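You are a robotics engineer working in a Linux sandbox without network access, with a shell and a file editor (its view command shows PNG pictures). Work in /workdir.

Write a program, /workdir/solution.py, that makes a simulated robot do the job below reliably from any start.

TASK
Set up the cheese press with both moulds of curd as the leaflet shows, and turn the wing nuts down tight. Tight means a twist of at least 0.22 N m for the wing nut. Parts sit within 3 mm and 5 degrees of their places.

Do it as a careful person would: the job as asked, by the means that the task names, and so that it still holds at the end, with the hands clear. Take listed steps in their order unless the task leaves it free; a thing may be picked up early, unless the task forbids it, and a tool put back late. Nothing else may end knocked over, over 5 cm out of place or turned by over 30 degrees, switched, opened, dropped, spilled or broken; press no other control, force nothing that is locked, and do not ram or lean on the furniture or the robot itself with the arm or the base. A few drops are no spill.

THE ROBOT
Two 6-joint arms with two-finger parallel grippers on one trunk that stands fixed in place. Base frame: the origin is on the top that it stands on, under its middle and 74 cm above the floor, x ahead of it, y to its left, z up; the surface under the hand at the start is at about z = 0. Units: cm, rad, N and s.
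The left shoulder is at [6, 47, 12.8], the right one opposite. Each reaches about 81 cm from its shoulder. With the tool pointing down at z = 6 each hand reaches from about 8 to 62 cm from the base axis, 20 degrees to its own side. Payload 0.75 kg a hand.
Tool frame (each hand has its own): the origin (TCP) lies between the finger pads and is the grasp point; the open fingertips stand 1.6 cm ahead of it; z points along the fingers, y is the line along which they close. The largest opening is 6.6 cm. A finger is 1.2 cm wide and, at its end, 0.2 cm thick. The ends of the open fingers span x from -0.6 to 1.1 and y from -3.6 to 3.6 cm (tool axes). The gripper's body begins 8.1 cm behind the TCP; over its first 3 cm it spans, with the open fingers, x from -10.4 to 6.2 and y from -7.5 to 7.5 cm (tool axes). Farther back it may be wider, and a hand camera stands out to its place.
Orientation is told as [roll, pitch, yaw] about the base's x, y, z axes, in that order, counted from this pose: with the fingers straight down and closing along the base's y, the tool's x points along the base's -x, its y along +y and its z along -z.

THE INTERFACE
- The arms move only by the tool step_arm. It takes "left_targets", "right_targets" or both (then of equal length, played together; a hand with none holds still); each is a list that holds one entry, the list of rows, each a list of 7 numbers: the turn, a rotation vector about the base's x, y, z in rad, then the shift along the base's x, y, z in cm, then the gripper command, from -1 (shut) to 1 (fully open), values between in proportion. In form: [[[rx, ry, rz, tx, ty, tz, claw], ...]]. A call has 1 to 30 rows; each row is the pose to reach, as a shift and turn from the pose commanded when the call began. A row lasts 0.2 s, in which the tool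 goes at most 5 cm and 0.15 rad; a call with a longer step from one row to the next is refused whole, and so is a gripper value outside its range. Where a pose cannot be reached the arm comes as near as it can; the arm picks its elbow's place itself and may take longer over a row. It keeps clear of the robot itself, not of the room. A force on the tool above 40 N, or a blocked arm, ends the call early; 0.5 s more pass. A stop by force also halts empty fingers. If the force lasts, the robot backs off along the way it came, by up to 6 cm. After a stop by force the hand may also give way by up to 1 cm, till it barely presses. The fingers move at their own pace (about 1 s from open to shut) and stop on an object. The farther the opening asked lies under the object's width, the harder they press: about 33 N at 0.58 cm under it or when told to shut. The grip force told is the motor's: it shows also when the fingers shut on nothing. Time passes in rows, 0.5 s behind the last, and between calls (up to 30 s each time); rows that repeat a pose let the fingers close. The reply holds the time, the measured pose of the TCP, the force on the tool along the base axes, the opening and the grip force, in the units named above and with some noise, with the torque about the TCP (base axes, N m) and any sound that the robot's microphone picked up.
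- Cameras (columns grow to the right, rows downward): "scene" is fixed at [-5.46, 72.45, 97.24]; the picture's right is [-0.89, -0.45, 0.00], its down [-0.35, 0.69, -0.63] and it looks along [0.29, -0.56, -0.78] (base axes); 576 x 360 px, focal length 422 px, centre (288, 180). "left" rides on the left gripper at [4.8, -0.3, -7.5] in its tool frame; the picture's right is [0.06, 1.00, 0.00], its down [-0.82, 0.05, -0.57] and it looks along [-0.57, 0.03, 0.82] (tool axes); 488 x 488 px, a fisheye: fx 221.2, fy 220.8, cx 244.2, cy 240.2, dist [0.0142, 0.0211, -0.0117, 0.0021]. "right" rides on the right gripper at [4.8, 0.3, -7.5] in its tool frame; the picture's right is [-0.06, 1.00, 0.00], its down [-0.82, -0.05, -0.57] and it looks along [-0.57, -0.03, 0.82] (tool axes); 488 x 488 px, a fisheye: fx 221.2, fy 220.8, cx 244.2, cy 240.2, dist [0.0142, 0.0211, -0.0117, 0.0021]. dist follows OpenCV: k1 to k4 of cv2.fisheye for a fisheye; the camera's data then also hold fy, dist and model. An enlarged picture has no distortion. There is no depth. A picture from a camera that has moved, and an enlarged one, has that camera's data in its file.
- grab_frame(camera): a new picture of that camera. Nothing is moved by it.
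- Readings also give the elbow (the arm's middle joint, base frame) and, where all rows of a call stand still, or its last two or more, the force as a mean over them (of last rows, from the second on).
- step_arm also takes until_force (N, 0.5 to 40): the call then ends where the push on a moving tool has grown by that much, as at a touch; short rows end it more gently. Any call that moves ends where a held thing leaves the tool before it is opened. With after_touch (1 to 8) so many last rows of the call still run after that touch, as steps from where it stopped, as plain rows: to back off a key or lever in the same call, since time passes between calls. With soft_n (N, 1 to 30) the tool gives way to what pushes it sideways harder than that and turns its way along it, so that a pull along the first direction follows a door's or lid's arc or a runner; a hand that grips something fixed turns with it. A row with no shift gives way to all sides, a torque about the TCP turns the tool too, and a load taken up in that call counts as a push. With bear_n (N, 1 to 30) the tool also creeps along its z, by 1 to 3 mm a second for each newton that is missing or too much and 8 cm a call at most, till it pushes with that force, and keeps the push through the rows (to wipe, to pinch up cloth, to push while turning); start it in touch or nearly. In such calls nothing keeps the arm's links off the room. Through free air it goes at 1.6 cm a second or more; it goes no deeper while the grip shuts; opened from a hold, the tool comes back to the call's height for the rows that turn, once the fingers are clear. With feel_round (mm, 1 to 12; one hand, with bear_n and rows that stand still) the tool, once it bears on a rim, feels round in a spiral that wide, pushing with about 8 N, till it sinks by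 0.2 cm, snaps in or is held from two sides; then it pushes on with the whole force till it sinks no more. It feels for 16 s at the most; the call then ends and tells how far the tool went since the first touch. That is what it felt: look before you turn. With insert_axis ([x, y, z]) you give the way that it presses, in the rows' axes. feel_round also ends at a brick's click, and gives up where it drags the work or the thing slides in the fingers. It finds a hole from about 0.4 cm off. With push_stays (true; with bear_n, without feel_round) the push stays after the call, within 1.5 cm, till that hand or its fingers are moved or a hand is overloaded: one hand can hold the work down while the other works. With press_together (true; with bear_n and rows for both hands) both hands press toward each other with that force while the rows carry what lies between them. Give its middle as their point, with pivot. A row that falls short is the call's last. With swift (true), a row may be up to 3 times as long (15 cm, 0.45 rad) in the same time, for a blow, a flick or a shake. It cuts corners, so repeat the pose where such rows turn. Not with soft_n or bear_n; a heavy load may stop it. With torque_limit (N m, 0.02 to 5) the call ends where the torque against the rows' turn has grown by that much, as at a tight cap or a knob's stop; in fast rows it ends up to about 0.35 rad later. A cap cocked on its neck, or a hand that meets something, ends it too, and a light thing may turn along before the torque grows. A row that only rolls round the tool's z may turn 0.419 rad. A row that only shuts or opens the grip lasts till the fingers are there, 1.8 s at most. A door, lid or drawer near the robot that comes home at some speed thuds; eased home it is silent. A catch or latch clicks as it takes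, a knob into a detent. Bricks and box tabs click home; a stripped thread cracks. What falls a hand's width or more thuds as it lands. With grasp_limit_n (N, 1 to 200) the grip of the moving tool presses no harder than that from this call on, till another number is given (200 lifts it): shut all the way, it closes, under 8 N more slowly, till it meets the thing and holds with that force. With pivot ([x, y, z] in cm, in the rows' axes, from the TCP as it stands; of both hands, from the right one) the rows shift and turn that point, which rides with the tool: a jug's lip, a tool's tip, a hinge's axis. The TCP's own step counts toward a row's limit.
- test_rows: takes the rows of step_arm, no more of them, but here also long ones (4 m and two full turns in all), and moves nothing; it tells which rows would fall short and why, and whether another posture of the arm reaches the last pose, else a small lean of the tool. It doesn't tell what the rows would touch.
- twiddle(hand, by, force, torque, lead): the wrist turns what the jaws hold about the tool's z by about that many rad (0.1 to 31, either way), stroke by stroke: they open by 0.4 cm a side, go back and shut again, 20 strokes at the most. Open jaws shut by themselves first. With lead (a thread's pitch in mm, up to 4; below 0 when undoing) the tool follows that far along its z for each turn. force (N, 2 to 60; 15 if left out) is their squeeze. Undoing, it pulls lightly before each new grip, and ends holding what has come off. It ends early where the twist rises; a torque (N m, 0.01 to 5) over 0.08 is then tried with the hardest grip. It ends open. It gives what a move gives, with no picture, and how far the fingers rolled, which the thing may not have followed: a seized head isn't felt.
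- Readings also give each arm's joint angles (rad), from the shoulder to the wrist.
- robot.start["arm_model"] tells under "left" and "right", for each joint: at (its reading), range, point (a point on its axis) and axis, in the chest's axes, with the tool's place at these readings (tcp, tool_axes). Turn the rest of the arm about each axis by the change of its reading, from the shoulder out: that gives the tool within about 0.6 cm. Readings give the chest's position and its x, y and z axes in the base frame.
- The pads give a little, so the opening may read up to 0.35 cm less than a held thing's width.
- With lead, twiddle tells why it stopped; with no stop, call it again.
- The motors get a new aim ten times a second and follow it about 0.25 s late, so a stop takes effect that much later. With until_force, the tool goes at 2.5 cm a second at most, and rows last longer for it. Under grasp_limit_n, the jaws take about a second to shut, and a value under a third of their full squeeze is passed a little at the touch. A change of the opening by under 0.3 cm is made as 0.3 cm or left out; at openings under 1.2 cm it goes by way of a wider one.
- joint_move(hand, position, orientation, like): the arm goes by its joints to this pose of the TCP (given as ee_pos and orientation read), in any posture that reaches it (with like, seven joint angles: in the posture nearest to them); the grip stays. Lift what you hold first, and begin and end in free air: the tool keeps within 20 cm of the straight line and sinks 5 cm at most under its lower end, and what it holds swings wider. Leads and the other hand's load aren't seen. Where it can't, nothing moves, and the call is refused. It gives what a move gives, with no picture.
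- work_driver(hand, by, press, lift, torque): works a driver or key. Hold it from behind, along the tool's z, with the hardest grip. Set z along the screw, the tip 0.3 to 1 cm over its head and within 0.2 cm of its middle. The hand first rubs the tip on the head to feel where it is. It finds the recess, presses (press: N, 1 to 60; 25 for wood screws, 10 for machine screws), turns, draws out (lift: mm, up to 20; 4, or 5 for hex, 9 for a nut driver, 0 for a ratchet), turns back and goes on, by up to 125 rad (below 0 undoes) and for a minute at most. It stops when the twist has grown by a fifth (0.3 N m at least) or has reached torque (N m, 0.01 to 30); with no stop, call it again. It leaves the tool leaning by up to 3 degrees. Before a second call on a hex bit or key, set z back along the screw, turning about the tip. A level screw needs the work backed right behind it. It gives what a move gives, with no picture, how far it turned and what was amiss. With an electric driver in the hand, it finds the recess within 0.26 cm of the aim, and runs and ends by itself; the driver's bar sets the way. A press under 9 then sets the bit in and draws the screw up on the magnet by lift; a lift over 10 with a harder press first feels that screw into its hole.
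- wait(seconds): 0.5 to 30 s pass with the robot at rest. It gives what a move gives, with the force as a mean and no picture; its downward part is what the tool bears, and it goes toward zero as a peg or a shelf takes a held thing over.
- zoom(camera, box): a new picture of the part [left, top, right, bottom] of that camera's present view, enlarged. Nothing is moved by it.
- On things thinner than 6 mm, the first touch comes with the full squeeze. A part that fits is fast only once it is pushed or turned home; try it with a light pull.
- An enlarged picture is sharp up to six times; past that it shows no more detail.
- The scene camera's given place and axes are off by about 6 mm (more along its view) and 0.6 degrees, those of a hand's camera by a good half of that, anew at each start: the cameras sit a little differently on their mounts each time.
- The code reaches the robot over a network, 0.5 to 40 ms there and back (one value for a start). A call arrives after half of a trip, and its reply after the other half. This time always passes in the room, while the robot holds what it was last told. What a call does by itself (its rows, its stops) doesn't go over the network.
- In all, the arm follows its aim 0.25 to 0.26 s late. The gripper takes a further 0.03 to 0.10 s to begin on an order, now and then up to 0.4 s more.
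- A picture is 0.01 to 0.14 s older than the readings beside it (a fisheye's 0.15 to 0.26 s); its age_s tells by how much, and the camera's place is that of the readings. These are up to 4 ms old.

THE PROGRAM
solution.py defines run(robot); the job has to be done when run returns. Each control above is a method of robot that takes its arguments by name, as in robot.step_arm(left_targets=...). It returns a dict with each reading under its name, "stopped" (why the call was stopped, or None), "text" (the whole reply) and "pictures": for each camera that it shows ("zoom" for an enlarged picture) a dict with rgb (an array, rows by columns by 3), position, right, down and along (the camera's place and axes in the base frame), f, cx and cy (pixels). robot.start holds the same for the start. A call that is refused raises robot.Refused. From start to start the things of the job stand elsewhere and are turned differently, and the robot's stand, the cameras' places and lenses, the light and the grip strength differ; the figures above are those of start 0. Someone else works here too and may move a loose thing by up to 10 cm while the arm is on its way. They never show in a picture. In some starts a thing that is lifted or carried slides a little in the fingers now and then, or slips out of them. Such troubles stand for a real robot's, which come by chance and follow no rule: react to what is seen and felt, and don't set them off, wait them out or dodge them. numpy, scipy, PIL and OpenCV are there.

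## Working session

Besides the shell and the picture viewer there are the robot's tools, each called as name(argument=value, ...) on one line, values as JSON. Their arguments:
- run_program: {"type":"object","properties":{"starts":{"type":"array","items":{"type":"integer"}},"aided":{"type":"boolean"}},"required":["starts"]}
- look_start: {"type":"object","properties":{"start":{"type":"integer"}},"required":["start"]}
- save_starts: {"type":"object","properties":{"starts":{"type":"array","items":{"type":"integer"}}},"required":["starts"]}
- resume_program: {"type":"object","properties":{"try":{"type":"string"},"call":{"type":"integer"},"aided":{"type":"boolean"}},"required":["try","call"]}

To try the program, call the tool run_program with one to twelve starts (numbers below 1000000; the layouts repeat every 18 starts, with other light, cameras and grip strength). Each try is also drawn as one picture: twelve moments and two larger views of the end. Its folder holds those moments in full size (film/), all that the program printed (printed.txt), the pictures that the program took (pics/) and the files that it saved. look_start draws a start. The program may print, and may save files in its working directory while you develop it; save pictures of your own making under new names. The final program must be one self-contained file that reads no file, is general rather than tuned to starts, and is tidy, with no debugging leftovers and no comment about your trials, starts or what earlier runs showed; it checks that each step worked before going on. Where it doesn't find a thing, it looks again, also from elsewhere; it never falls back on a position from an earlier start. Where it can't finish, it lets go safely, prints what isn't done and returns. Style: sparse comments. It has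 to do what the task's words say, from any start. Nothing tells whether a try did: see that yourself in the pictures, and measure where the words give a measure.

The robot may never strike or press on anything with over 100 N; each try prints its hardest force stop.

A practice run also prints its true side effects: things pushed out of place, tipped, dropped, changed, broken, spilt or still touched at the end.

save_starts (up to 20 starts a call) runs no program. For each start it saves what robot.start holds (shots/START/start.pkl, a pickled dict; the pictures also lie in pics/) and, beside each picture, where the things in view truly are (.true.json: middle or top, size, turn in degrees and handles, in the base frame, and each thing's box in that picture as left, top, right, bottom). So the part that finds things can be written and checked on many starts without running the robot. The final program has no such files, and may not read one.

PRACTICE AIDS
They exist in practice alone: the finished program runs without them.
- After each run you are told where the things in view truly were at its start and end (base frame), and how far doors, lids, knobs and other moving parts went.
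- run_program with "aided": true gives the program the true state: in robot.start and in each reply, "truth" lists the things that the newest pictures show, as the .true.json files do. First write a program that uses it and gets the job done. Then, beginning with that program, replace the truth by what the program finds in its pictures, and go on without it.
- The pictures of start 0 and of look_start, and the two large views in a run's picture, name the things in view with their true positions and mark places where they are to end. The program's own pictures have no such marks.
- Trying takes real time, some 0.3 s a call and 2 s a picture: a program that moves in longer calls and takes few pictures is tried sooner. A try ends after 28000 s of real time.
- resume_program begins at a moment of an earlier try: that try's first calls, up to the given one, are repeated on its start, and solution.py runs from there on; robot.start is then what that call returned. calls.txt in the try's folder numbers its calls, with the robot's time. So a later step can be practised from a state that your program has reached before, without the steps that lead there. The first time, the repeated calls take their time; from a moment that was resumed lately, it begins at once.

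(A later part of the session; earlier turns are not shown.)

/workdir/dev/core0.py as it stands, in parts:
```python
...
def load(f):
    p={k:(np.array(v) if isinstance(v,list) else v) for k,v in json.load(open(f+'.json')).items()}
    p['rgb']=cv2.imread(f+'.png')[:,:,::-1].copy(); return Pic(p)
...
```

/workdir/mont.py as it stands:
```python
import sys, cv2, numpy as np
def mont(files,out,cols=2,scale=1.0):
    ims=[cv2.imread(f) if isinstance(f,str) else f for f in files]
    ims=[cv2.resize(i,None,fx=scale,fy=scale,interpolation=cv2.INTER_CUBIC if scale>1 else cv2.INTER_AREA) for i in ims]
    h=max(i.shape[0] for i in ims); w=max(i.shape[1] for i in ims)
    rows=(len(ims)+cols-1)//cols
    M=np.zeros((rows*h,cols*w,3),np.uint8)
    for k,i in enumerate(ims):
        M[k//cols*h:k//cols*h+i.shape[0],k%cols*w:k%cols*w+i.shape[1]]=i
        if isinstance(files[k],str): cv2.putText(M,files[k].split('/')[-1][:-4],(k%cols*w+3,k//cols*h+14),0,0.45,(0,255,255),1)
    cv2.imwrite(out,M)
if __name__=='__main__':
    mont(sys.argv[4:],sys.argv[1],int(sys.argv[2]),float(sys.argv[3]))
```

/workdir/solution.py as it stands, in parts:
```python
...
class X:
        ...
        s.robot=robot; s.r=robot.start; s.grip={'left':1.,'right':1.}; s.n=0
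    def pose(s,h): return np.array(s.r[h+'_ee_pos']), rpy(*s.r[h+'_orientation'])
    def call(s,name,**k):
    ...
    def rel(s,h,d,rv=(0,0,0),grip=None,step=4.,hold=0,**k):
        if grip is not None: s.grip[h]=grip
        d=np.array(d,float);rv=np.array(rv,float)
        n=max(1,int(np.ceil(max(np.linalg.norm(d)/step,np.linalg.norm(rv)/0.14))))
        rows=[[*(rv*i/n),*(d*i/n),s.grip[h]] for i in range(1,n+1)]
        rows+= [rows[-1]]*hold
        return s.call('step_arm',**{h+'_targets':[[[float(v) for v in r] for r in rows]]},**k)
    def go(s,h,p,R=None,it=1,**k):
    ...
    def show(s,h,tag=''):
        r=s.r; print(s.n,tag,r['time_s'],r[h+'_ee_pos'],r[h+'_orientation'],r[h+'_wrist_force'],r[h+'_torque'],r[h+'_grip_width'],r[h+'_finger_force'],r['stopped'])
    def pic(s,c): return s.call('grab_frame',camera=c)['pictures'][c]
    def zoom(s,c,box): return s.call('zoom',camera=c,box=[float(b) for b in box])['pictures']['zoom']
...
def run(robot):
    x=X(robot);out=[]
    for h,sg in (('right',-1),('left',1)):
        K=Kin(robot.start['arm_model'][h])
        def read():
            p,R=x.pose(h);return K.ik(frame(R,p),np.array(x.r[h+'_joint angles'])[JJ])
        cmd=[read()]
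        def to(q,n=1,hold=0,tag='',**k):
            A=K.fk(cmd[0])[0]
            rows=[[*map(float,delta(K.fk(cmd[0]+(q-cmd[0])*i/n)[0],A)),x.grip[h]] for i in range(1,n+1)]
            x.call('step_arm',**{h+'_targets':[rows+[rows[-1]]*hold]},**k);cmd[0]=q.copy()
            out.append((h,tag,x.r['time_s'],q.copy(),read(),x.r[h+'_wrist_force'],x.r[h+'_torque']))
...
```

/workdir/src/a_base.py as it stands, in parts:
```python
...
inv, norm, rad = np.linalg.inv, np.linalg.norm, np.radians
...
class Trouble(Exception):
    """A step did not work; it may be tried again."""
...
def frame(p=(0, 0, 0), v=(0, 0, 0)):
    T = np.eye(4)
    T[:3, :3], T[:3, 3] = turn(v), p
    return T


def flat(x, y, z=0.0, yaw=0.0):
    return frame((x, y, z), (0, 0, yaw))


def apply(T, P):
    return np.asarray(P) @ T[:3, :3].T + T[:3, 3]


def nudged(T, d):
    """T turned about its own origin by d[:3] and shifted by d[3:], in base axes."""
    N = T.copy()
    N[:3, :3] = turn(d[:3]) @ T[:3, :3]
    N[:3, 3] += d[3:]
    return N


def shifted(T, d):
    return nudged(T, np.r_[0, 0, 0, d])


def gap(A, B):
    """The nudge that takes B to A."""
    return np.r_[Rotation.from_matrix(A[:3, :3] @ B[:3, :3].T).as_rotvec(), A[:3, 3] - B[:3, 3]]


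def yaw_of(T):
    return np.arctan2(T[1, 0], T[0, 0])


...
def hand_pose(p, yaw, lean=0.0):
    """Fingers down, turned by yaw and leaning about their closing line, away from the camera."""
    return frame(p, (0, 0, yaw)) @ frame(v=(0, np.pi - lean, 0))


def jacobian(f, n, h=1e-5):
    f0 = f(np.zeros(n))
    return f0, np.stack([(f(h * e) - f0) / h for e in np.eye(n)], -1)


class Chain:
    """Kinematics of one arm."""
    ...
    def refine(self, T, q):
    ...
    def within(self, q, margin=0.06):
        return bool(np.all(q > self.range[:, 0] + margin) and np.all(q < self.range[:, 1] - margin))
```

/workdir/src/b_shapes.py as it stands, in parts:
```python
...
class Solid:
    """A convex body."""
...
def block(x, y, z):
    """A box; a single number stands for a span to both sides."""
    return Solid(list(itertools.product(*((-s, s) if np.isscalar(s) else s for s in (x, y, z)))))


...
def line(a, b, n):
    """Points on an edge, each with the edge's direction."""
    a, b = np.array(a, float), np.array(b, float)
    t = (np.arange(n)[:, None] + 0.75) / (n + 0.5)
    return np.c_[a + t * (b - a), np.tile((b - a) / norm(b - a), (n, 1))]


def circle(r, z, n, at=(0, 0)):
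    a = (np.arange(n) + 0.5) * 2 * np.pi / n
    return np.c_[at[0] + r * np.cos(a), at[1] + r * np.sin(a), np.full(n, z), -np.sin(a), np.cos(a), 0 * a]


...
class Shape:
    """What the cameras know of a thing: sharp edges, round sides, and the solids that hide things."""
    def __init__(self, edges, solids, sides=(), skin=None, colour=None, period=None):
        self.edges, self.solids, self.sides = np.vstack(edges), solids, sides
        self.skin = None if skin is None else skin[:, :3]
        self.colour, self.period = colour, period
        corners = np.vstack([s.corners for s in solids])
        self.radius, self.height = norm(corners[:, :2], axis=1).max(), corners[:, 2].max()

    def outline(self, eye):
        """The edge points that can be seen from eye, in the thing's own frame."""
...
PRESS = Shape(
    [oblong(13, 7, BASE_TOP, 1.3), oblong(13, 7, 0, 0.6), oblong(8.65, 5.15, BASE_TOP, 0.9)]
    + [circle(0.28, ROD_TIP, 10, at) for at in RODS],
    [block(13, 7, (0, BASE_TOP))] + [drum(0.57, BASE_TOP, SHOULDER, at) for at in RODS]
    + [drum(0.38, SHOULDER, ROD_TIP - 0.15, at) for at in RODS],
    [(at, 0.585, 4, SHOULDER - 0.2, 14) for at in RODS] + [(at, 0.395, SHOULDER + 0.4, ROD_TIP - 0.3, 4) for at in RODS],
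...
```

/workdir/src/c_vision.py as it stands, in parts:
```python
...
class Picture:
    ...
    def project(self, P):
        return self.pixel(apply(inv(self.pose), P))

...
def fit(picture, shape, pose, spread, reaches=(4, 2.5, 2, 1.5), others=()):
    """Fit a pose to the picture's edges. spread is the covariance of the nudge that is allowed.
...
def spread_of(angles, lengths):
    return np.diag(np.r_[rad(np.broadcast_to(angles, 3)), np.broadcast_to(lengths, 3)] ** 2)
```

View /workdir/tmp/a.png

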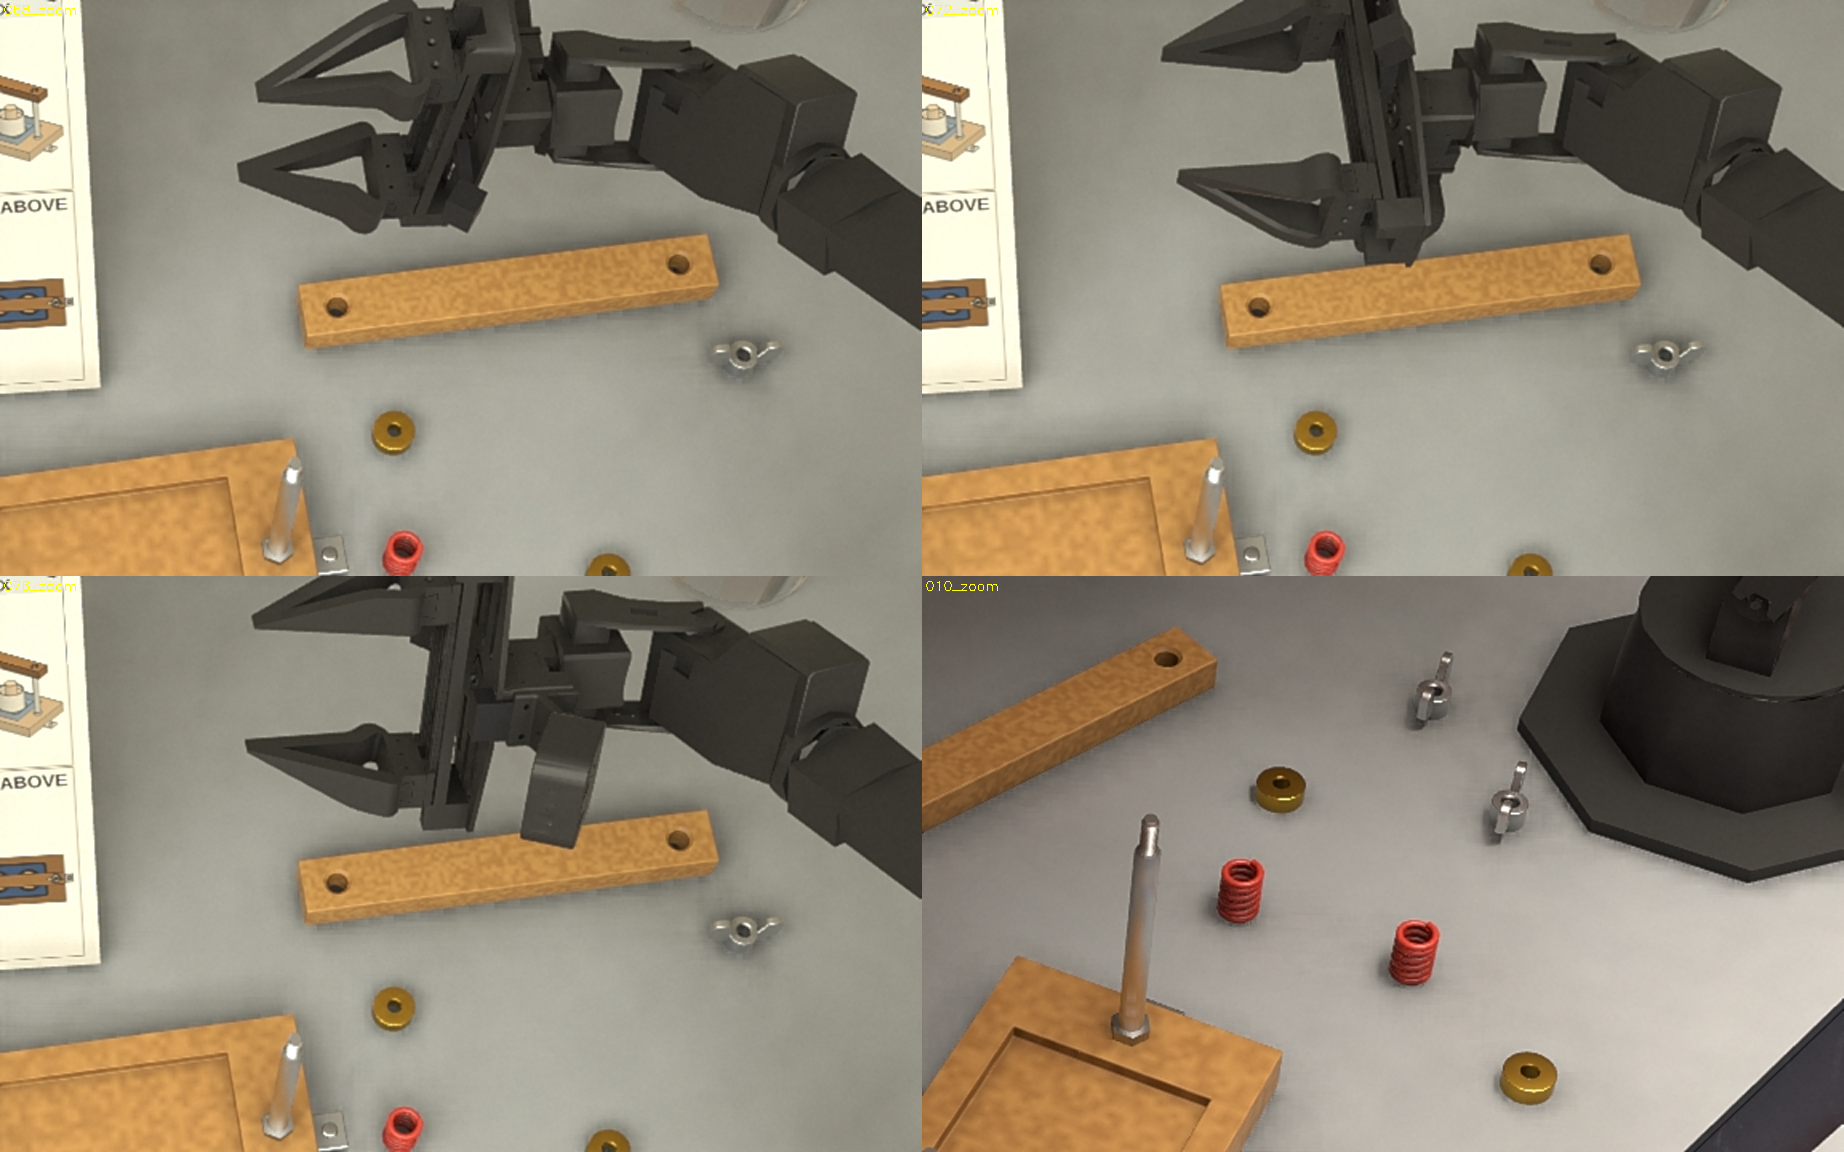

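```bash
cd /workdir && cat > src/d_arm.py <<'E'


# ---------------------------------------------------------------- arms

class Arm:
    """One arm, in true coordinates: the readings corrected by the errors that calibration finds."""
    # Joint zeros, tilt and shift of the arm's base, turn and shift of the camera on its mount.
    ERRORS = np.r_[rad([2, 1.5, 1.5, 3.5, 2.5, 2]), rad([0.6] * 2), [0.6] * 3, rad([0.4] * 3), [0.35] * 3]
    JERK = np.array([3, 5, 6, 3.5, 4, 3]) * 1e-3

    def __init__(self, rig, side):
        self.rig, self.side, self.sign = rig, side, 1 if side == "left" else -1
        self.chain = Chain(rig.reply["arm_model"][side], rig.reply["chest position"])
        self.errors = np.zeros(len(self.ERRORS))
        self.play = np.array([5.5, 11, 10, 3, 4, 5]) * 1e-3
        self.slack, self.claw, self.load = np.zeros(6), 1.0, None
        self.read()
        self.eye = inv(self.chain.pose(self.q)) @ Picture(rig.reply["pictures"][side]).told

    def read(self):
        told = {key[len(self.side) + 1:]: v for key, v in self.rig.reply.items() if key.startswith(self.side + "_")}
        tool = frame(told["ee_pos"], Rotation.from_euler("xyz", told["orientation"]).as_rotvec()) @ frame(v=(0, np.pi, 0))
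        self.q = self.joints(tool, np.array(told["joint angles"])[Chain.JOINTS])
        self.width, self.force, self.torque = told["grip_width"], np.array(told["wrist_force"]), np.array(told["torque"])

    def joints(self, tool, near):
        q = self.chain.refine(tool, near)
        return near if q is None else q

    def footing(self, errors):
        return frame(self.chain.shoulder + errors[8:11], (*errors[6:8], 0)) @ frame(-self.chain.shoulder)

    def tool(self, q, errors=None):
        errors = self.errors if errors is None else errors
        return self.footing(errors) @ self.chain.pose(q + errors[:6])

    def camera(self, q, errors=None):
        errors = self.errors if errors is None else errors
        return self.tool(q, errors) @ self.eye @ frame(errors[14:], errors[11:14])

    @property
    def pose(self):
        return self.tool(self.q)

    def solve(self, T, near=None, margin=0.06):
        """The readings at which the tool truly has pose T, or None."""
        T = inv(self.footing(self.errors)) @ T
        q = self.chain.solve(T) if near is None else self.chain.refine(T, near + self.errors[:6])
        if q is None:
            return None
        q = q - self.errors[:6]
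        return q if self.chain.within(q, margin) and min(q[2], q[2] + self.errors[2]) > 0.2 + 2 * margin else None

    def call(self, name, turned=0.0, **options):
        """Work one of the robot's controls; turned is the change of the joints' aims."""
        before, self.rig.reply = self.q, getattr(self.rig.robot, name)(**options)
        for arm in self.rig.arms:
            arm.read()
        self.stopped = self.rig.reply["stopped"]
        self.slack = np.clip(self.slack + turned - (self.q - before), -self.play, self.play)
        return not self.stopped

    def aim(self, turns, **options):
        """Send the joints' aims through these changes, a row each."""
        start = self.q + self.slack
        base = self.chain.pose(start)
        rows = [[*map(float, gap(self.chain.pose(start + d), base)), self.claw] for d in turns]
        return self.call("step_arm", turns[-1], **{self.side + "_targets": [rows]}, **options)

    def follow(self, path, speed=4.0, **options):
        """Go through the joint angles of path, leading each joint by its friction. False if stopped."""
        knots = np.vstack([self.q, path])
        poses = [self.chain.pose(q) for q in knots]
        steps = np.array([gap(b, a) for a, b in zip(poses, poses[1:])])
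        length = np.r_[0, np.cumsum(np.maximum(norm(steps[:, 3:], axis=1) / speed, norm(steps[:, :3], axis=1) / 0.11) + 1e-6)]
        n = int(np.ceil(length[-1]))
        marks = np.linspace(0, 1, n + 1) if n < 4 else np.cumsum(np.r_[0, 0.5, np.ones(n - 1), 0.5]) / n
        qs = np.column_stack([np.interp(marks * length[-1], length, column) for column in knots.T])
        for first in range(1, len(qs), 28):
            lead, turns = self.slack, []
            for before, q in zip(qs[first - 1:], qs[first:first + 28]):
                lead = np.clip(lead + 6 * (q - before), -self.play, self.play)
                turns.append(q + lead - self.q - self.slack)
            if not self.aim(turns + turns[-1:] * (first + 28 >= len(qs)), **options):
                return False
        return True

    def straight(self, goal, start=None):
        """Joint angles along the straight line to goal, or None."""
        q = self.q if start is None else start
        begin, path = self.tool(q), []
        way = gap(goal, begin)
        for t in np.linspace(0, 1, int(max(norm(way[3:]) / 1.5, norm(way[:3]) / 0.1)) + 2)[1:]:
            q = self.solve(nudged(begin, t * way), q, 0.01)
            if q is None:
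                return None
            path.append(q)
        return np.array(path)

    def move(self, goal, **options):
        path = self.straight(goal)
        if path is None:
            raise Trouble("a pose is out of reach")
        return self.follow(path, **options)

    def settle(self, goal, within=0.06, point=(0, 0, 0), tries=8):
        """Bring a point of the tool to its place in small steps, each with the joints that jerk it least."""
        offset, scale = frame(point), np.r_[[0.008] * 3, within, within, 2 * within]
        for _ in range(tries):
            here = self.pose @ offset
            miss = gap(goal @ offset, here) / scale
            if max(norm(miss[:3]) / 1.5, norm(miss[3:5]), abs(miss[5])) < 1:
                return True
            J = jacobian(lambda d: gap(self.tool(self.q + d) @ offset, here), 6)[1] / scale[:, None]
            options = []
            for used in itertools.product((False, True), repeat=6):
                if any(used):
                    A, step = J * used, np.zeros(6)
                    step = np.linalg.solve(A.T @ A + np.eye(6) * 300, A.T @ miss)
                    options.append((np.sum((miss - J @ step) ** 2) + 0.3 * np.sum((A * self.JERK) ** 2), step))
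            step = min(options, key=lambda option: option[0])[1]
            self.aim([np.where(step != 0, step + np.sign(step) * self.play - self.slack, 0)] * 2)
        return False

    def grip(self, width, limit=None):
        self.claw = float(np.clip(width / 3.3 - 1, -1, 1))
        self.aim([np.zeros(6)] * 3, **({"grasp_limit_n": limit} if limit else {}))

    def feel_play(self):
        """Measure how far friction lets each joint trail its aim."""
        swing, lost = np.array([0.04, 0.05, 0.05, 0.04, 0.04, 0.05]), []
        for sign in (-0.5, -0.5, 1, -1, 1, -1):
            before = self.q
            self.aim([sign * swing / 2, sign * swing, sign * swing])
            lost.append(swing - sign * (self.q - before))
        self.play = np.clip(0.375 * np.mean(lost[2:], 0) + 0.25 * self.play, 0.002, 0.025)
        self.slack = -self.play

    def look(self, at=None, span=None):
        """A picture of the hand's camera, or an enlarged one of span cm round a point."""
        if at is None:
            data = self.rig.robot.grab_frame(camera=self.side)["pictures"][self.side]
        else:
            lens = self.rig.lenses[self.side]
            lens.pose = self.camera(self.q)
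            half, size = np.clip(span * lens.scale(at) / 2, 41, 115), np.array(lens.rgb.shape[1::-1])
            middle = np.clip(lens.project(at), half, size - half)
            box = [*map(float, middle - half), *map(float, middle + half)]
            data = self.rig.robot.zoom(camera=self.side, box=box)["pictures"]["zoom"]
        picture = Picture(data)
        picture.arm, picture.width = self, self.width
        picture.q = self.joints(picture.told @ inv(self.eye), self.q)
        return self.locate(picture)

    def locate(self, picture):
        picture.pose, picture.tool = self.camera(picture.q), self.tool(picture.q)
        picture.blockers = [(picture.tool, fingers(picture.width) + [RAIL])]
        return picture


class Rig:
    """The robot, and the fit of both arms' errors and the press's place to all that the cameras saw."""

    def __init__(self, robot):
        self.robot, self.reply = robot, robot.start
        self.lenses = {side: Picture(robot.start["pictures"][side]) for side in ("left", "right")}
        self.arms = [Arm(self, side) for side in self.lenses]
        self.spread = np.r_[Arm.ERRORS, Arm.ERRORS, 30, 30, 1]
        self.guess, self.state = np.zeros(len(self.spread)), np.zeros(len(self.spread))
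        self.cov, self.sightings = np.diag(self.spread ** 2), []

    @property
    def press(self):
        return flat(*self.state[-3:-1], 0, self.state[-1])

    def assume(self, pose):
        self.guess[-3:] = self.state[-3:] = pose[0, 3], pose[1, 3], yaw_of(pose)

    def share(self, arm):
        n = len(Arm.ERRORS)
        return np.r_[np.arange(n) + n * self.arms.index(arm), -3, -2, -1]

    def expect(self, arm, q, thing, x):
        """Where the press or the fingers should stand as the camera sees it."""
        pose = flat(*x[-3:-1], 0, x[-1]) if thing is PRESS else arm.tool(q, x[:-3])
        return inv(arm.camera(q, x[:-3])) @ pose

    def note(self, picture, thing, pose, cov):
        self.sightings.append(dict(arm=picture.arm, q=picture.q, thing=thing, camera=picture.pose, pose=pose, at=None,
                                   white=np.linalg.cholesky(inv(cov + spread_of(0.04, 0.02))).T))
        for _ in range(4):
            A, b = np.diag(self.spread ** -2.0), (self.guess - self.state) / self.spread ** 2
            for s in self.sightings:
                part = self.share(s["arm"])
                x = self.state[part]
                if s["at"] is None or np.abs((x - s["at"]) / self.spread[part]).max() > 0.25:
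                    s["at"] = x
                    s["miss"], s["J"] = jacobian(lambda d: s["white"] @ gap(
                        s["pose"], s["camera"] @ self.expect(s["arm"], s["q"], s["thing"], x + d)), len(x))
                miss = s["miss"] + s["J"] @ (x - s["at"])
                weight = 1 / (1 + miss @ miss / 40) if s is not self.sightings[-1] or _ else 1
                A[np.ix_(part, part)] += weight * s["J"].T @ s["J"]
                b[part] -= weight * s["J"].T @ miss
            self.cov = inv(A)
            self.state = self.state + self.cov @ b
        for arm in self.arms:
            arm.errors = self.state[self.share(arm)[:-3]]
E
python3 - <<'E'
import re
s=open('/workdir/src/b_shapes.py').read()
s+='''

def fingers(width):
    """The two fingers in the tool's frame."""
    sections = ((1.68, -0.25, 0.85, 0.2), (-1, -0.68, 1.4, 1.25), (-4.5, -1.3, 2.2, 3.6), (-8, -1.9, 2.2, 3.9))
    return [Solid([(x, side * (width / 2 + y), z) for z, *xs, thick in sections for x in xs for y in (0, thick)])
            for side in (1, -1)]


def finger_outline(width):
    y, edges = width / 2, []
    for s in (1, -1):
        edges += [line((0.82, s * y, 1.66), (-0.2, s * y, 1.66), 10), line((-0.2, s * y, 1.66), (-0.78, s * y, -2), 16),
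                  line((0.82, s * (y + 0.07), 1.66), (1.37, s * (y + 1.19), -1), 12)]
    return Shape(edges, [])


RAIL = block((-2.5, 3), 7.5, (-11.5, -8))
'''
s=s.replace("corners = np.vstack([s.corners for s in solids])","corners = np.vstack([s.corners for s in solids] or [self.edges[:, :3]])")
open('/workdir/src/b_shapes.py','w').write(s)
E
cat > dev/debug.py <<'E'


# ================================================================ development aids (not in the final program)
import pickle as _pickle, time as _time
np.set_printoptions(precision=2, suppress=True, linewidth=220)
_LOG, _NOTES = [], []


class _Recorder:
    def __init__(self, robot):
        self._robot, self.start, self.Refused, self.n = robot, robot.start, robot.Refused, 0
        _LOG.append((0, "start", {}, _strip(robot.start)))

    def __getattr__(self, name):
        def call(**k):
            r = getattr(self._robot, name)(**k)
            self.n += 1
            _LOG.append((self.n, name, k, _strip(r)))
            return r
        return call


def _strip(r):
    r = dict(r)
    r["pictures"] = {c: {k: v for k, v in p.items() if k != "rgb"} for c, p in r.get("pictures", {}).items()}
    return r


def say(*a):
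    _NOTES.append(f"[{len(_LOG) - 1}] " + " ".join(f"{v:.2f}" if isinstance(v, float) else str(v) for v in a))


def draw(p, items, scale=1):
    im = cv2.resize(np.clip(p.rgb, 0, 255).astype(np.uint8)[:, :, ::-1].copy(), None, fx=scale, fy=scale, interpolation=cv2.INTER_CUBIC)
    for (shape, pose, *o), col in zip(items, itertools.cycle([(0, 255, 0), (255, 0, 255), (0, 255, 255), (255, 255, 0)])):
        E = p.outline(shape, pose, *o)
        if len(E):
            for u in p.project(apply(pose, E[:, :3])):
                cv2.circle(im, tuple((u * scale * 4 - 2).astype(int)), 4, col, -1, shift=2)
    return im


def _finish():
    _pickle.dump(_LOG, open("log.pkl", "wb"))
    open("notes.txt", "w").write("\n".join(_NOTES) + "\n")
E
cat > dev/c1.py <<'E'

def sight(rig, picture, shape, pose, wide):
    _, G = jacobian(lambda d: gap(picture.pose @ inv(nudged(picture.pose, d)) @ pose, pose), 6)
    if shape is PRESS:
        reaches = (20, 16, 12, 10, 8, 6, 4, 3, 2.5, 2, 1.5, 1.5) if wide else (6, 4, 3, 2.5, 2, 1.5, 1.5)
        T, cov, share, n = fit(picture, shape, pose, G @ spread_of(2.5 if wide else 1.5, 1) @ G.T, reaches)
    else:
        picture.blockers = []
        T, cov, share, n = fit(picture, shape, pose, G @ spread_of(0.6, 0.5) @ G.T, (22, 16, 10, 6, 4, 3, 2, 1.5))
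    say('sight', picture.arm.side, shape is PRESS, share, n, np.degrees(gap(T, pose)[:3]), gap(T, pose)[3:])
    if share > 0.6:
        rig.note(picture, shape, T, cov)
    return T


def goto(arm, T):
    q = arm.solve(T)
    if q is None:
        say('unreachable', T[:3, 3]); return False
    arm.follow(arm.q + np.linspace(0, 1, 12)[1:, None] * (q - arm.q))
    say('goto', arm.side, T[:3, 3], 'miss', np.degrees(gap(T, arm.pose)[:3]), gap(T, arm.pose)[3:], arm.stopped)
    return True


def main(robot):
    rig = Rig(robot); left, right = rig.arms
    C = np.array([25.2, -5.0]); rig.assume(flat(*C, 0, np.pi / 2))
    rig.state[17:23] = rad([-1.4, .5, -1, 4.2, 1.2, -.4]); rig.state[:6] = rad([-1, .5, -.7, 2.6, -1.6, -.2])
    for arm in rig.arms: arm.errors = rig.state[rig.share(arm)[:-3]]
    truth = {}
    for t in robot.start['truth'] if isinstance(robot.start['truth'], list) else robot.start['truth']['things']:
        truth.setdefault(t['name'], t)
    out = []
    for arm in (right, left):
        s = arm.sign
        goto(arm, hand_pose((20, C[1] + s * 20, 26), -s * 1.0))
        p = arm.look(apply(arm.pose, (0, 0, 0.5)), 10); sight(rig, p, finger_outline(arm.width), p.tool, False)
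        arm.feel_play(); say('play', arm.play * 1e3)
        for i, (dx, dy, z, yaw, lean) in enumerate(((0, 10, 24, 1.2, 0), (0, 6, 22, 2.4, 0), (0, 6, 22, 0.1, 0), (-6, 6, 20, .7, -.3), (2, 18, 21, 1.5, 0), (0, -2, 22, 1.3, .4), (5, 12, 28, 0.6, 0.1))):
            if goto(arm, hand_pose((C[0] + dx, C[1] + s * dy, z), -s * yaw, lean)):
                sight(rig, arm.look(), PRESS, rig.press, i == 0)
        say('errors', np.degrees(arm.errors[:8]), arm.errors[8:11], np.degrees(arm.errors[11:14]), arm.errors[14:], rig.state[-3:])
        rod = apply(rig.press, (s * 10.8, 0, 15.6))
        for yaw, lean, back in ((1.3, 0, 0), (0.2, 0, 0), (1.3, .6, 0), (2.4, .3, 0)):
            T = hand_pose(rod + (0, 0, 5.5), -s * yaw, lean)
            if goto(arm, T):
                for k in range(2):
                    G = shifted(T, np.random.uniform(-.3, .3, 3)); n = len(_LOG)
                    ok = arm.settle(G, 0.05); say('settle', ok, len(_LOG) - n, gap(G, arm.pose) * [57, 57, 57, 1, 1, 1])
                p = arm.look(rod - (0, 0, 1), 5); out.append(('rod', len(_LOG) - 1, arm.side, p.q, p.width))
        names = ('press spring', 'spring collar', 'wing nut', 'press bar') if arm is right else ('whey pan', 'cheese mould', 'follower')
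        for name in names:
            t = [t for t in (robot.start['truth'] if isinstance(robot.start['truth'], list) else robot.start['truth']['things']) if t['name'] == name][-1]
            P = np.array(t['centre']); nat = np.arctan2(*(P[:2] - arm.chain.shoulder[:2])[::-1])
            goto(arm, hand_pose((P[0], P[1], 20), nat))
            big = max(t['size']) > 10
            for dy, lean in ((0, 0), (1.3, .0), (-1.3, .5), (.3, .6), (2.2, 0)):
                T = hand_pose((P[0], P[1], t['size'][2] + (13 if big else 8)), nat + dy, lean)
                if lean: T = shifted(T, apply(flat(0, 0, 0, nat + dy), (-3.5, 0, 0)))
                if goto(arm, T):
                    p = arm.look(P, max(t['size']) * 1.4 + 1); out.append((name, len(_LOG) - 1, arm.side, p.q, p.width, t))
            goto(arm, hand_pose((P[0], P[1], 20), nat))
        goto(arm, hand_pose((24, s * 44, 26), 0))
    goto(left, hand_pose((20, 14, 30), -1.57, 0.5))
    for yaw in (0, .8, 1.57, 2.4, 3.14):
        goto(right, hand_pose((22, -14, 22), yaw))
        p = left.look(apply(right.pose, (0, 0, -8)), 32); out.append(('hand', len(_LOG) - 1, 'left', p.q, p.width, right.pose))
    say(robot.test_rows(right_targets=[[[0, 0, 0, -18, 6, -18, 1]]]))
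    say(robot.test_rows(right_targets=[[[0, 0, 0, 2, 0, 0, 1]]]))
    _pickle.dump((rig.state, out), open('views.pkl', 'wb'))


def run(robot):
    try:
        main(_Recorder(robot))
    finally:
        _finish()
E
cat src/a_base.py src/b_shapes.py src/c_vision.py src/d_arm.py dev/debug.py dev/c1.py > solution.py
cat > dev/fake.py <<'E'
import sys,pickle; exec(open('/workdir/solution.py').read())
S=pickle.load(open('/workdir/shots/7/start.pkl','rb'))
class R: start=S
rig=Rig(R)
for a in rig.arms:
    for yaw in(0,1,-2):
      for lean in(0,.4):
        T=hand_pose((25,10*a.sign,10),yaw,lean);q=a.solve(T);print(a.side,yaw,lean,q,T[:3,2],T[:3,0])
E
python3 dev/fake.py; python3 -c "
import pickle
L=pickle.load(open('runs/002_start0/log.pkl','rb'))" 2>&1 | tail -1; cat runs/002_start0/printed.txt | head -30 | cut -c1-300
```

```text
left 0 0 [1.1  0.26 1.66 0.   1.22 1.1 ] [ 0.  0. -1.] [-1.  0. -0.]
left 0 0.4 [ 1.28  0.19  1.82 -0.44  1.06  1.48] [ 0.39  0.   -0.92] [-0.92  0.   -0.39]
left 1 0 [1.1  0.26 1.66 0.   1.22 2.1 ] [ 0.  0. -1.] [-0.54 -0.84 -0.  ]
left 1 0.4 [ 1.24  0.41  1.48 -0.31  1.51  2.3 ] [ 0.21  0.33 -0.92] [-0.5  -0.78 -0.39]
left -2 0 [ 1.1   0.26  1.66 -0.    1.22 -0.9 ] [-0. -0. -1.] [ 0.42  0.91 -0.  ]
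left -2 0.4 [ 0.93  0.15  1.88  0.43  0.96 -1.29] [-0.16 -0.35 -0.92] [ 0.38  0.84 -0.39]
right 0 0 [1.1  0.26 1.66 0.   1.22 1.1 ] [ 0.  0. -1.] [-1.  0. -0.]
right 0 0.4 [ 1.28  0.19  1.82 -0.44  1.05  1.48] [ 0.39  0.   -0.92] [-0.92  0.   -0.39]
right 1 0 [1.1  0.26 1.66 0.   1.22 0.1 ] [ 0.  0. -1.] [-0.54 -0.84 -0.  ]
right 1 0.4 [ 1.12  0.05  2.01 -0.07  0.69  0.16] [ 0.21  0.33 -0.92] [-0.5  -0.78 -0.39]
right -2 0 None [-0. -0. -1.] [ 0.42  0.91 -0.  ]
right -2 0.4 None [-0.16 -0.35 -0.92] [ 0.38  0.84 -0.39]
FileNotFoundError: [Errno 2] No such file or directory: 'runs/002_start0/log.pkl'
{'stopped': None, 'text': 'time_s: 0.0\nleft_ee_pos: [29.36, 29.88, 33.6]\nleft_orientation: [0.011, 0.014, -0.002]\nleft_wrist_force: [-0.5, 0.1, -0.3]\nleft_torque: [0.0, -0.03, 0.01]\nleft_grip_width: 6.61\nleft_finger_force: 0.0\nleft_joint angles: [0.632, -0.161, 0.0, 1.384, 0.0, 1.936, 0.63]\n
{'stopped': None, 'text': "time_s: 2.1\nleft_ee_pos: [13.52, 45.79, 34.1]\nleft_orientation: [0.0, -0.002, 0.0]\nleft_wrist_force: [0.4, -0.5, 1.3]\nleft_torque: [0.0, -0.04, 0.01]\nleft_grip_width: 6.61\nleft_finger_force: 0.0\nleft_joint angles: [0.159, -0.81, 0.0, 1.806, 0.002, 2.143, 0.157]\nlef
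1.57 times; it has an f, cx and cy of its own {'position': array([-5.46, 72.45, 97.24]), 'right': array([-0.8909, -0.4543,  0.    ]), 'down': array([-0.3521,  0.6906, -0.6318]), 'along': array([ 0.287 , -0.5628, -0.7752]), 'f': 660.7, 'cx': 450.8, 'cy': 109.6, 'age_s': 0.031, 'rgb': (360, 576, 3)}
```

run_program(starts=[7], aided=true)

```text
start 7: the program ran to its end; ended at 362 s after 236 calls; force stops 0; side effects: none; picture: runs/006_start7/film.png
truly, at the start (base frame, cm): whey pan middle [12.8, 19.7, 1.2], turned -97.0 degrees; press bar middle [40.4, -33.0, 1.0], turned -90.0 degrees; cheese mould middle [31.5, 15.5, 2.6], turned -113.0 degrees; follower middle [29.7, 33.1, 2.0], turned -93.0 degrees; press spring middle [15.1, -26.5, 1.5], turned -66.0 degrees; spring collar middle [21.2, -35.6, 0.5], turned -96.0 degrees; cheese mould middle [26.4, 24.8, 2.6], turned -71.0 degrees; follower middle [21.9, 38.0, 2.0], turned -72.0 degrees; press spring middle [24.0, -23.4, 1.5], turned -84.0 degrees; spring collar middle [32.2, -24.4, 0.5], turned -123.0 degrees; wing nut middle [7.2, -32.6, 1.3], turned -87.0 degrees; wing nut middle [34.0, -46.6, 1.3], turned -94.0 degrees; leaflet middle [49.0, 13.3, 13.3], turned -94.0 degrees; water jug middle [63.0, -55.0, 10.5], turned -75.0 degrees
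truly, at the end (base frame, cm): whey pan middle [12.8, 19.7, 1.2], turned -97.0 degrees; press bar middle [40.4, -33.0, 1.0], turned -90.0 degrees; cheese mould middle [31.5, 15.5, 2.6], turned -113.0 degrees; follower middle [29.7, 33.1, 2.0], turned -93.0 degrees; press spring middle [15.1, -26.5, 1.5], turned -66.0 degrees; spring collar middle [21.2, -35.6, 0.5], turned -96.0 degrees; cheese mould middle [26.4, 24.8, 2.6], turned -71.0 degrees; follower middle [21.9, 38.0, 2.0], turned -72.0 degrees; press spring middle [24.0, -23.4, 1.5], turned -84.0 degrees; spring collar middle [32.2, -24.4, 0.5], turned -123.0 degrees; wing nut middle [7.2, -32.6, 1.3], turned -87.0 degrees; wing nut middle [34.0, -46.6, 1.3], turned -94.0 degrees; leaflet middle [49.0, 13.3, 13.3], turned -94.0 degrees
```

```bash
cd /workdir && cut -c1-260 runs/006_start7/notes.txt | grep -v "^\[[0-9]*\] goto" ; grep goto runs/006_start7/notes.txt | head -24
```

```text
[2] sight right False 1.00 76 [-0.25  0.29 -0.24] [-0.15 -0.14  0.27]
[8] play [4.79 9.83 6.82 3.52 2.   2.81]
[10] sight right True 0.86 235 [-1.36 -3.81  0.96] [ 1.74 -0.21  0.08]
[12] sight right True 0.94 179 [ 0.01 -0.1  -0.08] [-0.16 -0.11 -0.06]
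[14] sight right True 0.86 235 [0.17 0.09 0.03] [ 0.01 -0.15  0.08]
[16] sight right True 0.95 159 [-0.03  0.09 -0.02] [-0.14 -0.01  0.02]
[18] sight right True 0.88 235 [-0.36 -0.02  0.09] [-0.21 -0.13 -0.28]
[20] sight right True 0.93 148 [-0.15 -0.13 -0.12] [0.13 0.04 0.08]
[22] sight right True 0.89 247 [ 0.15 -0.02  0.02] [-0.11  0.06  0.  ]
[22] errors [-0.01  0.49 -0.39  4.31  1.37 -0.27  0.37 -0.47] [ 0.   -0.   -0.63] [-0.26 -0.02 -0.24] [-0.02 -0.04  0.28] [23.69 -4.32  1.59]
[27] settle True 4 [ 0.06  0.23 -0.28  0.   -0.05  0.06]
[31] settle True 4 [ 0.08  0.4   0.01 -0.    0.03  0.06]
[39] settle True 6 [ 0.09 -0.56 -0.12  0.    0.04  0.01]
[44] settle True 5 [ 0.35 -0.28  0.19  0.01  0.02  0.09]
[50] settle True 4 [-0.03  0.33 -0.15 -0.    0.03  0.08]
[58] settle False 8 [-0.17  0.75  0.11 -0.03  0.03 -0.05]
[66] settle True 6 [-0.05 -0.6  -0.05  0.01 -0.05 -0.06]
[66] settle True 0 [-0.05 -0.6  -0.05 -0.01  0.01  0.09]
[118] sight left False 1.00 76 [ 0.32 -0.16 -0.04] [ 0.04 -0.03 -0.61]
[124] play [4.03 9.96 8.09 3.72 3.76 2.9 ]
[126] sight left True 0.88 230 [ 2.49 -1.09 -1.9 ] [2.57 0.69 0.1 ]
[128] sight left True 0.97 179 [ 0.23 -0.11  0.25] [-0.    0.16 -0.  ]
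[130] sight left True 0.92 223 [ 0.02 -0.25  0.09] [0.17 0.06 0.02]
[132] sight left True 0.90 178 [ 0.01 -0.16  0.1 ] [-0.05  0.07  0.08]
[134] sight left True 0.92 240 [-0.   -0.13 -0.  ] [0.04 0.16 0.05]
[136] sight left True 0.97 150 [-0.66  0.17  0.03] [-0.06 -0.33 -0.  ]
[138] sight left True 0.90 217 [-0.09 -0.05  0.05] [ 0.03 -0.08  0.02]
[138] errors [-0.27  0.34  0.12  3.17 -2.1   0.02  0.18 -0.67] [-0.07  0.36 -0.32] [ 0.02  0.09 -0.15] [-0.02  0.31 -0.56] [25.1  -5.27  1.56]
[147] settle False 8 [-0.03  0.96 -0.18 -0.08  0.02  0.03]
[150] settle True 3 [ 0.24  0.04  0.21  0.02  0.04 -0.04]
[160] settle False 8 [-0.48 -0.16  0.15  0.02 -0.01 -0.02]
[163] settle True 3 [ 0.1  -0.46  0.05 -0.01 -0.02  0.05]
[167] settle True 2 [-0.48  0.01  0.13  0.    0.   -0.1 ]
[175] settle False 8 [-0.67 -0.19 -0.1   0.05 -0.01  0.08]
[180] settle True 3 [-0.45 -0.16  0.11  0.01 -0.02  0.09]
[185] settle True 5 [-0.23  0.57 -0.05 -0.01  0.03 -0.07]
[235] {'stopped': None, 'text': "right hand would fall short: row 1 (row 1: the arm would meet the robot's body; short by 0.5 cm and 0.0 rad; no clear posture reaches the last pose from here; it does with the tool turned by [0.262, 0.017, 0.017] rad about the 
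[236] {'stopped': None, 'text': 'every row is in reach', 'every row is in reach': '', 'truth': [{'name': 'whey pan', 'centre': [12.8, 19.7, 1.2], 'size': [17.0, 10.0, 2.4], 'yaw': -97.0, 'tilt': 0, 'foot_top_z': [0.0, 2.4], 'handles': [[8.0, 20.3, 1.8]]}, {'na
[1] goto right [ 20. -25.  26.] miss [ 0.71 -0.47 -0.06] [-0.1   0.05  0.77] None
[9] goto right [ 25.2 -15.   24. ] miss [ 0.32 -0.74  0.58] [-0.13  0.26  0.39] None
[11] goto right [ 25.2 -11.   22. ] miss [ 0.49 -1.69 -0.43] [ 0.06 -0.28  0.2 ] None
[13] goto right [ 25.2 -11.   22. ] miss [ 2.21  0.05 -0.94] [ 0.07 -0.14 -0.05] None
[15] goto right [ 19.2 -11.   20. ] miss [ 0.46 -0.69  0.16] [ 0.03 -0.39  0.58] None
[17] goto right [ 27.2 -23.   21. ] miss [ 0.24 -1.21 -0.3 ] [ 0.08 -0.21  0.3 ] None
[19] goto right [25.2 -3.  22. ] miss [ 0.9  -0.11 -0.06] [0.09 0.1  0.54] None
[21] goto right [ 30.2 -17.   28. ] miss [ 0.67  0.77 -0.29] [ 0.03 -0.32 -0.25] None
[23] goto right [ 23.94 -15.12  21.1 ] miss [-0.99 -0.61  0.99] [-0.16  0.09 -0.51] None
[33] goto right [ 23.94 -15.12  21.1 ] miss [ 0.94  0.28 -0.03] [0.16 0.12 0.03] None
[46] goto right [ 23.94 -15.12  21.1 ] miss [-0.71 -1.65 -0.81] [ 0.06 -0.   -0.41] None
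[60] goto right [ 23.94 -15.12  21.1 ] miss [-0.04 -1.54  0.37] [-0.15 -0.19 -0.15] None
[68] goto right [ 24.  -23.4  20. ] miss [ 1.52  0.92 -0.31] [-0.24  0.27 -0.3 ] None
[69] goto right [ 24.  -23.4  11. ] miss [ 0.27  0.09 -0.31] [ 0.16 -0.06  0.37] None
[71] goto right [ 24.  -23.4  11. ] miss [-0.   -0.79  0.47] [ 0.1   0.1  -0.02] None
[73] goto right [ 20.75 -22.1   11.  ] miss [ 1.77 -0.2   0.14] [-0.12  0.29  0.14] None
[75] goto right [ 22.8  -26.69  11.  ] miss [ 0.07 -1.1   0.27] [ 0.34 -0.09  0.11] None
[77] goto right [ 24.  -23.4  11. ] miss [ 1.06 -1.27  0.06] [-0.13  0.2   0.44] None
[79] goto right [ 24.  -23.4  20. ] miss [ 1.79 -0.36 -1.14] [-0.11 -0.19  0.22] None
[80] goto right [ 32.2 -24.4  20. ] miss [-0.19  0.55 -0.2 ] [ 0.16 -0.24 -0.23] None
[81] goto right [ 32.2 -24.4   9. ] miss [-0.31  0.18  0.48] [-0.21 -0.45  0.01] None
[83] goto right [ 32.2 -24.4   9. ] miss [ 0.21 -1.16 -0.11] [0.15 0.36 0.22] None
[85] goto right [ 29.29 -22.46   9.  ] miss [ 1.64 -0.59  0.61] [-0.22  0.36 -0.06] None
[87] goto right [ 30.34 -27.37   9.  ] miss [ 0.02 -0.89  0.25] [ 0.2  -0.06  0.28] None
```

```bash
cd /workdir && cat > dev/off.py <<'E'
import sys,pickle,glob,os; sys.path[:0]=['/workdir','/workdir/dev']
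exec(''.join(open(f).read() for f in sorted(glob.glob('/workdir/src/*.py')))+open('/workdir/dev/debug.py').read())
from mont import mont
from scipy.optimize import least_squares
def loadlog(run):
    L=pickle.load(open(f'/workdir/runs/{run}/log.pkl','rb'))
    return L
def withrgb(run,entry):
    n,name,k,r=entry;r=dict(r);r['pictures']={c:dict(p,rgb=cv2.imread(f'/workdir/runs/{run}/pics/{n:03d}_{c}.png')[:,:,::-1].copy()) for c,p in r['pictures'].items()};return r
def rigof(run,state):
    L=loadlog(run)
    class R: start=withrgb(run,L[0])
    rig=Rig(R);rig.state=state
    for a in rig.arms: a.errors=state[rig.share(a)[:-3]]
    return rig,L
def picof(run,rig,L,n):
    e=L[n];side=e[2]['camera'];arm=rig.arms[side=='right'];p=Picture(list(withrgb(run,e)['pictures'].values())[0])
    last=[x for x in L[:n] if 'left_ee_pos' in x[3]][-1][3]
    p.arm=arm;p.width=last[side+'_grip_width'];p.q=arm.joints(p.told@inv(arm.eye),np.array(last[side+'_joint angles'])[Chain.JOINTS]);p.n=n
    return arm.locate(p)
E
ls runs/006_start7/pics/*zoom.png | wc -l; python3 - <<'E'
exec(open('/workdir/dev/off.py').read())
st,V=pickle.load(open('/workdir/runs/006_start7/views.pkl','rb'))
print([(v[0],v[1]) for v in V])
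mont([f'/workdir/runs/006_start7/pics/{v[1]:03d}_zoom.png' for v in V if v[0] in('press spring','spring collar','wing nut','whey pan','cheese mould','follower')],'/workdir/tmp/a.png',8,.5)
E
```

```text
50
[('rod', 32), ('rod', 45), ('rod', 59), ('rod', 67), ('press spring', 70), ('press spring', 72), ('press spring', 74), ('press spring', 76), ('press spring', 78), ('spring collar', 82), ('spring collar', 84), ('spring collar', 86), ('spring collar', 88), ('spring collar', 90), ('wing nut', 94), ('wing nut', 96), ('wing nut', 98), ('wing nut', 100), ('wing nut', 102), ('press bar', 106), ('press bar', 108), ('press bar', 110), ('press bar', 112), ('press bar', 114), ('rod', 151), ('rod', 164), ('rod', 176), ('rod', 186), ('whey pan', 189), ('whey pan', 191), ('whey pan', 193), ('whey pan', 195), ('whey pan', 197), ('cheese mould', 201), ('cheese mould', 203), ('cheese mould', 205), ('cheese mould', 207), ('cheese mould', 209), ('follower', 213), ('follower', 215), ('follower', 217), ('follower', 219), ('follower', 221), ('hand', 226), ('hand', 228), ('hand', 230), ('hand', 232), ('hand', 234)][ WARN:0@0.429] global loadsave.cpp:275 findDecoder imread_('/workdir/runs/006_start7/pics/072_zoom.png'): can't open/read file: check file path/integrity
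[ WARN:0@0.429] global loadsave.cpp:275 findDecoder imread_('/workdir/runs/006_start7/pics/074_zoom.png'): can't open/read file: check file path/integrity
[ WARN:0@0.429] global loadsave.cpp:275 findDecoder imread_('/workdir/runs/006_start7/pics/076_zoom.png'): can't open/read file: check file path/integrity
[ WARN:0@0.429] global loadsave.cpp:275 findDecoder imread_('/workdir/runs/006_start7/pics/078_zoom.png'): can't open/read file: check file path/integrity
[ WARN:0@0.429] global loadsave.cpp:275 findDecoder imread_('/workdir/runs/006_start7/pics/082_zoom.png'): can't open/read file: check file path/integrity
[ WARN:0@0.429] global loadsave.cpp:275 findDecoder imread_('/workdir/runs/006_start7/pics/084_zoom.png'): can't open/read file: check file path/integrity
[ WARN:0@0.429] global loadsave.cpp:275 findDecoder imread_('/workdir/runs/006_start7/pics/086_zoom.png'): can't open/read file: check file path/integrity
[ WARN:0@0.447] global loadsave.cpp:275 findDecoder imread_('/workdir/runs/006_start7/pics/094_zoom.png'): can't open/read file: check file path/integrity
[ WARN:0@0.447] global loadsave.cpp:275 findDecoder imread_('/workdir/runs/006_start7/pics/096_zoom.png'): can't open/read file: check file path/integrity
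[ WARN:0@0.464] global loadsave.cpp:275 findDecoder imread_('/workdir/runs/006_start7/pics/102_zoom.png'): can't open/read file: check file path/integrity
[ WARN:0@0.464] global loadsave.cpp:275 findDecoder imread_('/workdir/runs/006_start7/pics/189_zoom.png'): can't open/read file: check file path/integrity
[ WARN:0@0.464] global loadsave.cpp:275 findDecoder imread_('/workdir/runs/006_start7/pics/191_zoom.png'): can't open/read file: check file path/integrity
[ WARN:0@0.464] global loadsave.cpp:275 findDecoder imread_('/workdir/runs/006_start7/pics/193_zoom.png'): can't open/read file: check file path/integrity
[ WARN:0@0.464] global loadsave.cpp:275 findDecoder imread_('/workdir/runs/006_start7/pics/195_zoom.png'): can't open/read file: check file path/integrity
[ WARN:0@0.464] global loadsave.cpp:275 findDecoder imread_('/workdir/runs/006_start7/pics/197_zoom.png'): can't open/read file: check file path/integrity
[ WARN:0@0.464] global loadsave.cpp:275 findDecoder imread_('/workdir/runs/006_start7/pics/201_zoom.png'): can't open/read file: check file path/integrity
[ WARN:0@0.464] global loadsave.cpp:275 findDecoder imread_('/workdir/runs/006_start7/pics/203_zoom.png'): can't open/read file: check file path/integrity
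[ WARN:0@0.474] global loadsave.cpp:275 findDecoder imread_('/workdir/runs/006_start7/pics/207_zoom.png'): can't open/read file: check file path/integrity
[ WARN:0@0.474] global loadsave.cpp:275 findDecoder imread_('/workdir/runs/006_start7/pics/209_zoom.png'): can't open/read file: check file path/integrity
[ WARN:0@0.474] global loadsave.cpp:275 findDecoder imread_('/workdir/runs/006_start7/pics/213_zoom.png'): can't open/read file: check file path/integrity
[ WARN:0@0.474] global loadsave.cpp:275 findDecoder imread_('/workdir/runs/006_start7/pics/215_zoom.png'): can't open/read file: check file path/integrity
[ WARN:0@0.474] global loadsave.cpp:275 findDecoder imread_('/workdir/runs/006_start7/pics/217_zoom.png'): can't open/read file: check file path/integrity
[ WARN:0@0.485] global loadsave.cpp:275 findDecoder imread_('/workdir/runs/006_start7/pics/221_zoom.png'): can't open/read file: check file path/integrity
Traceback (most recent call last):
  File "<stdin>", line 4, in <module>
  File "/workdir/mont.py", line 4, in mont
    ims=[cv2.resize(i,None,fx=scale,fy=scale,interpolation=cv2.INTER_CUBIC if scale>1 else cv2.INTER_AREA) for i in ims]
         ~~~~~~~~~~^^^^^^^^^^^^^^^^^^^^^^^^^^^^^^^^^^^^^^^^^^^^^^^^^^^^^^^^^^^^^^^^^^^^^^^^^^^^^^^^^^^^^^^
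cv2.error: OpenCV(4.12.0) /io/opencv/modules/imgproc/src/resize.cpp:4208: error: (-215:Assertion failed) !ssize.empty() in function 'resize'
```

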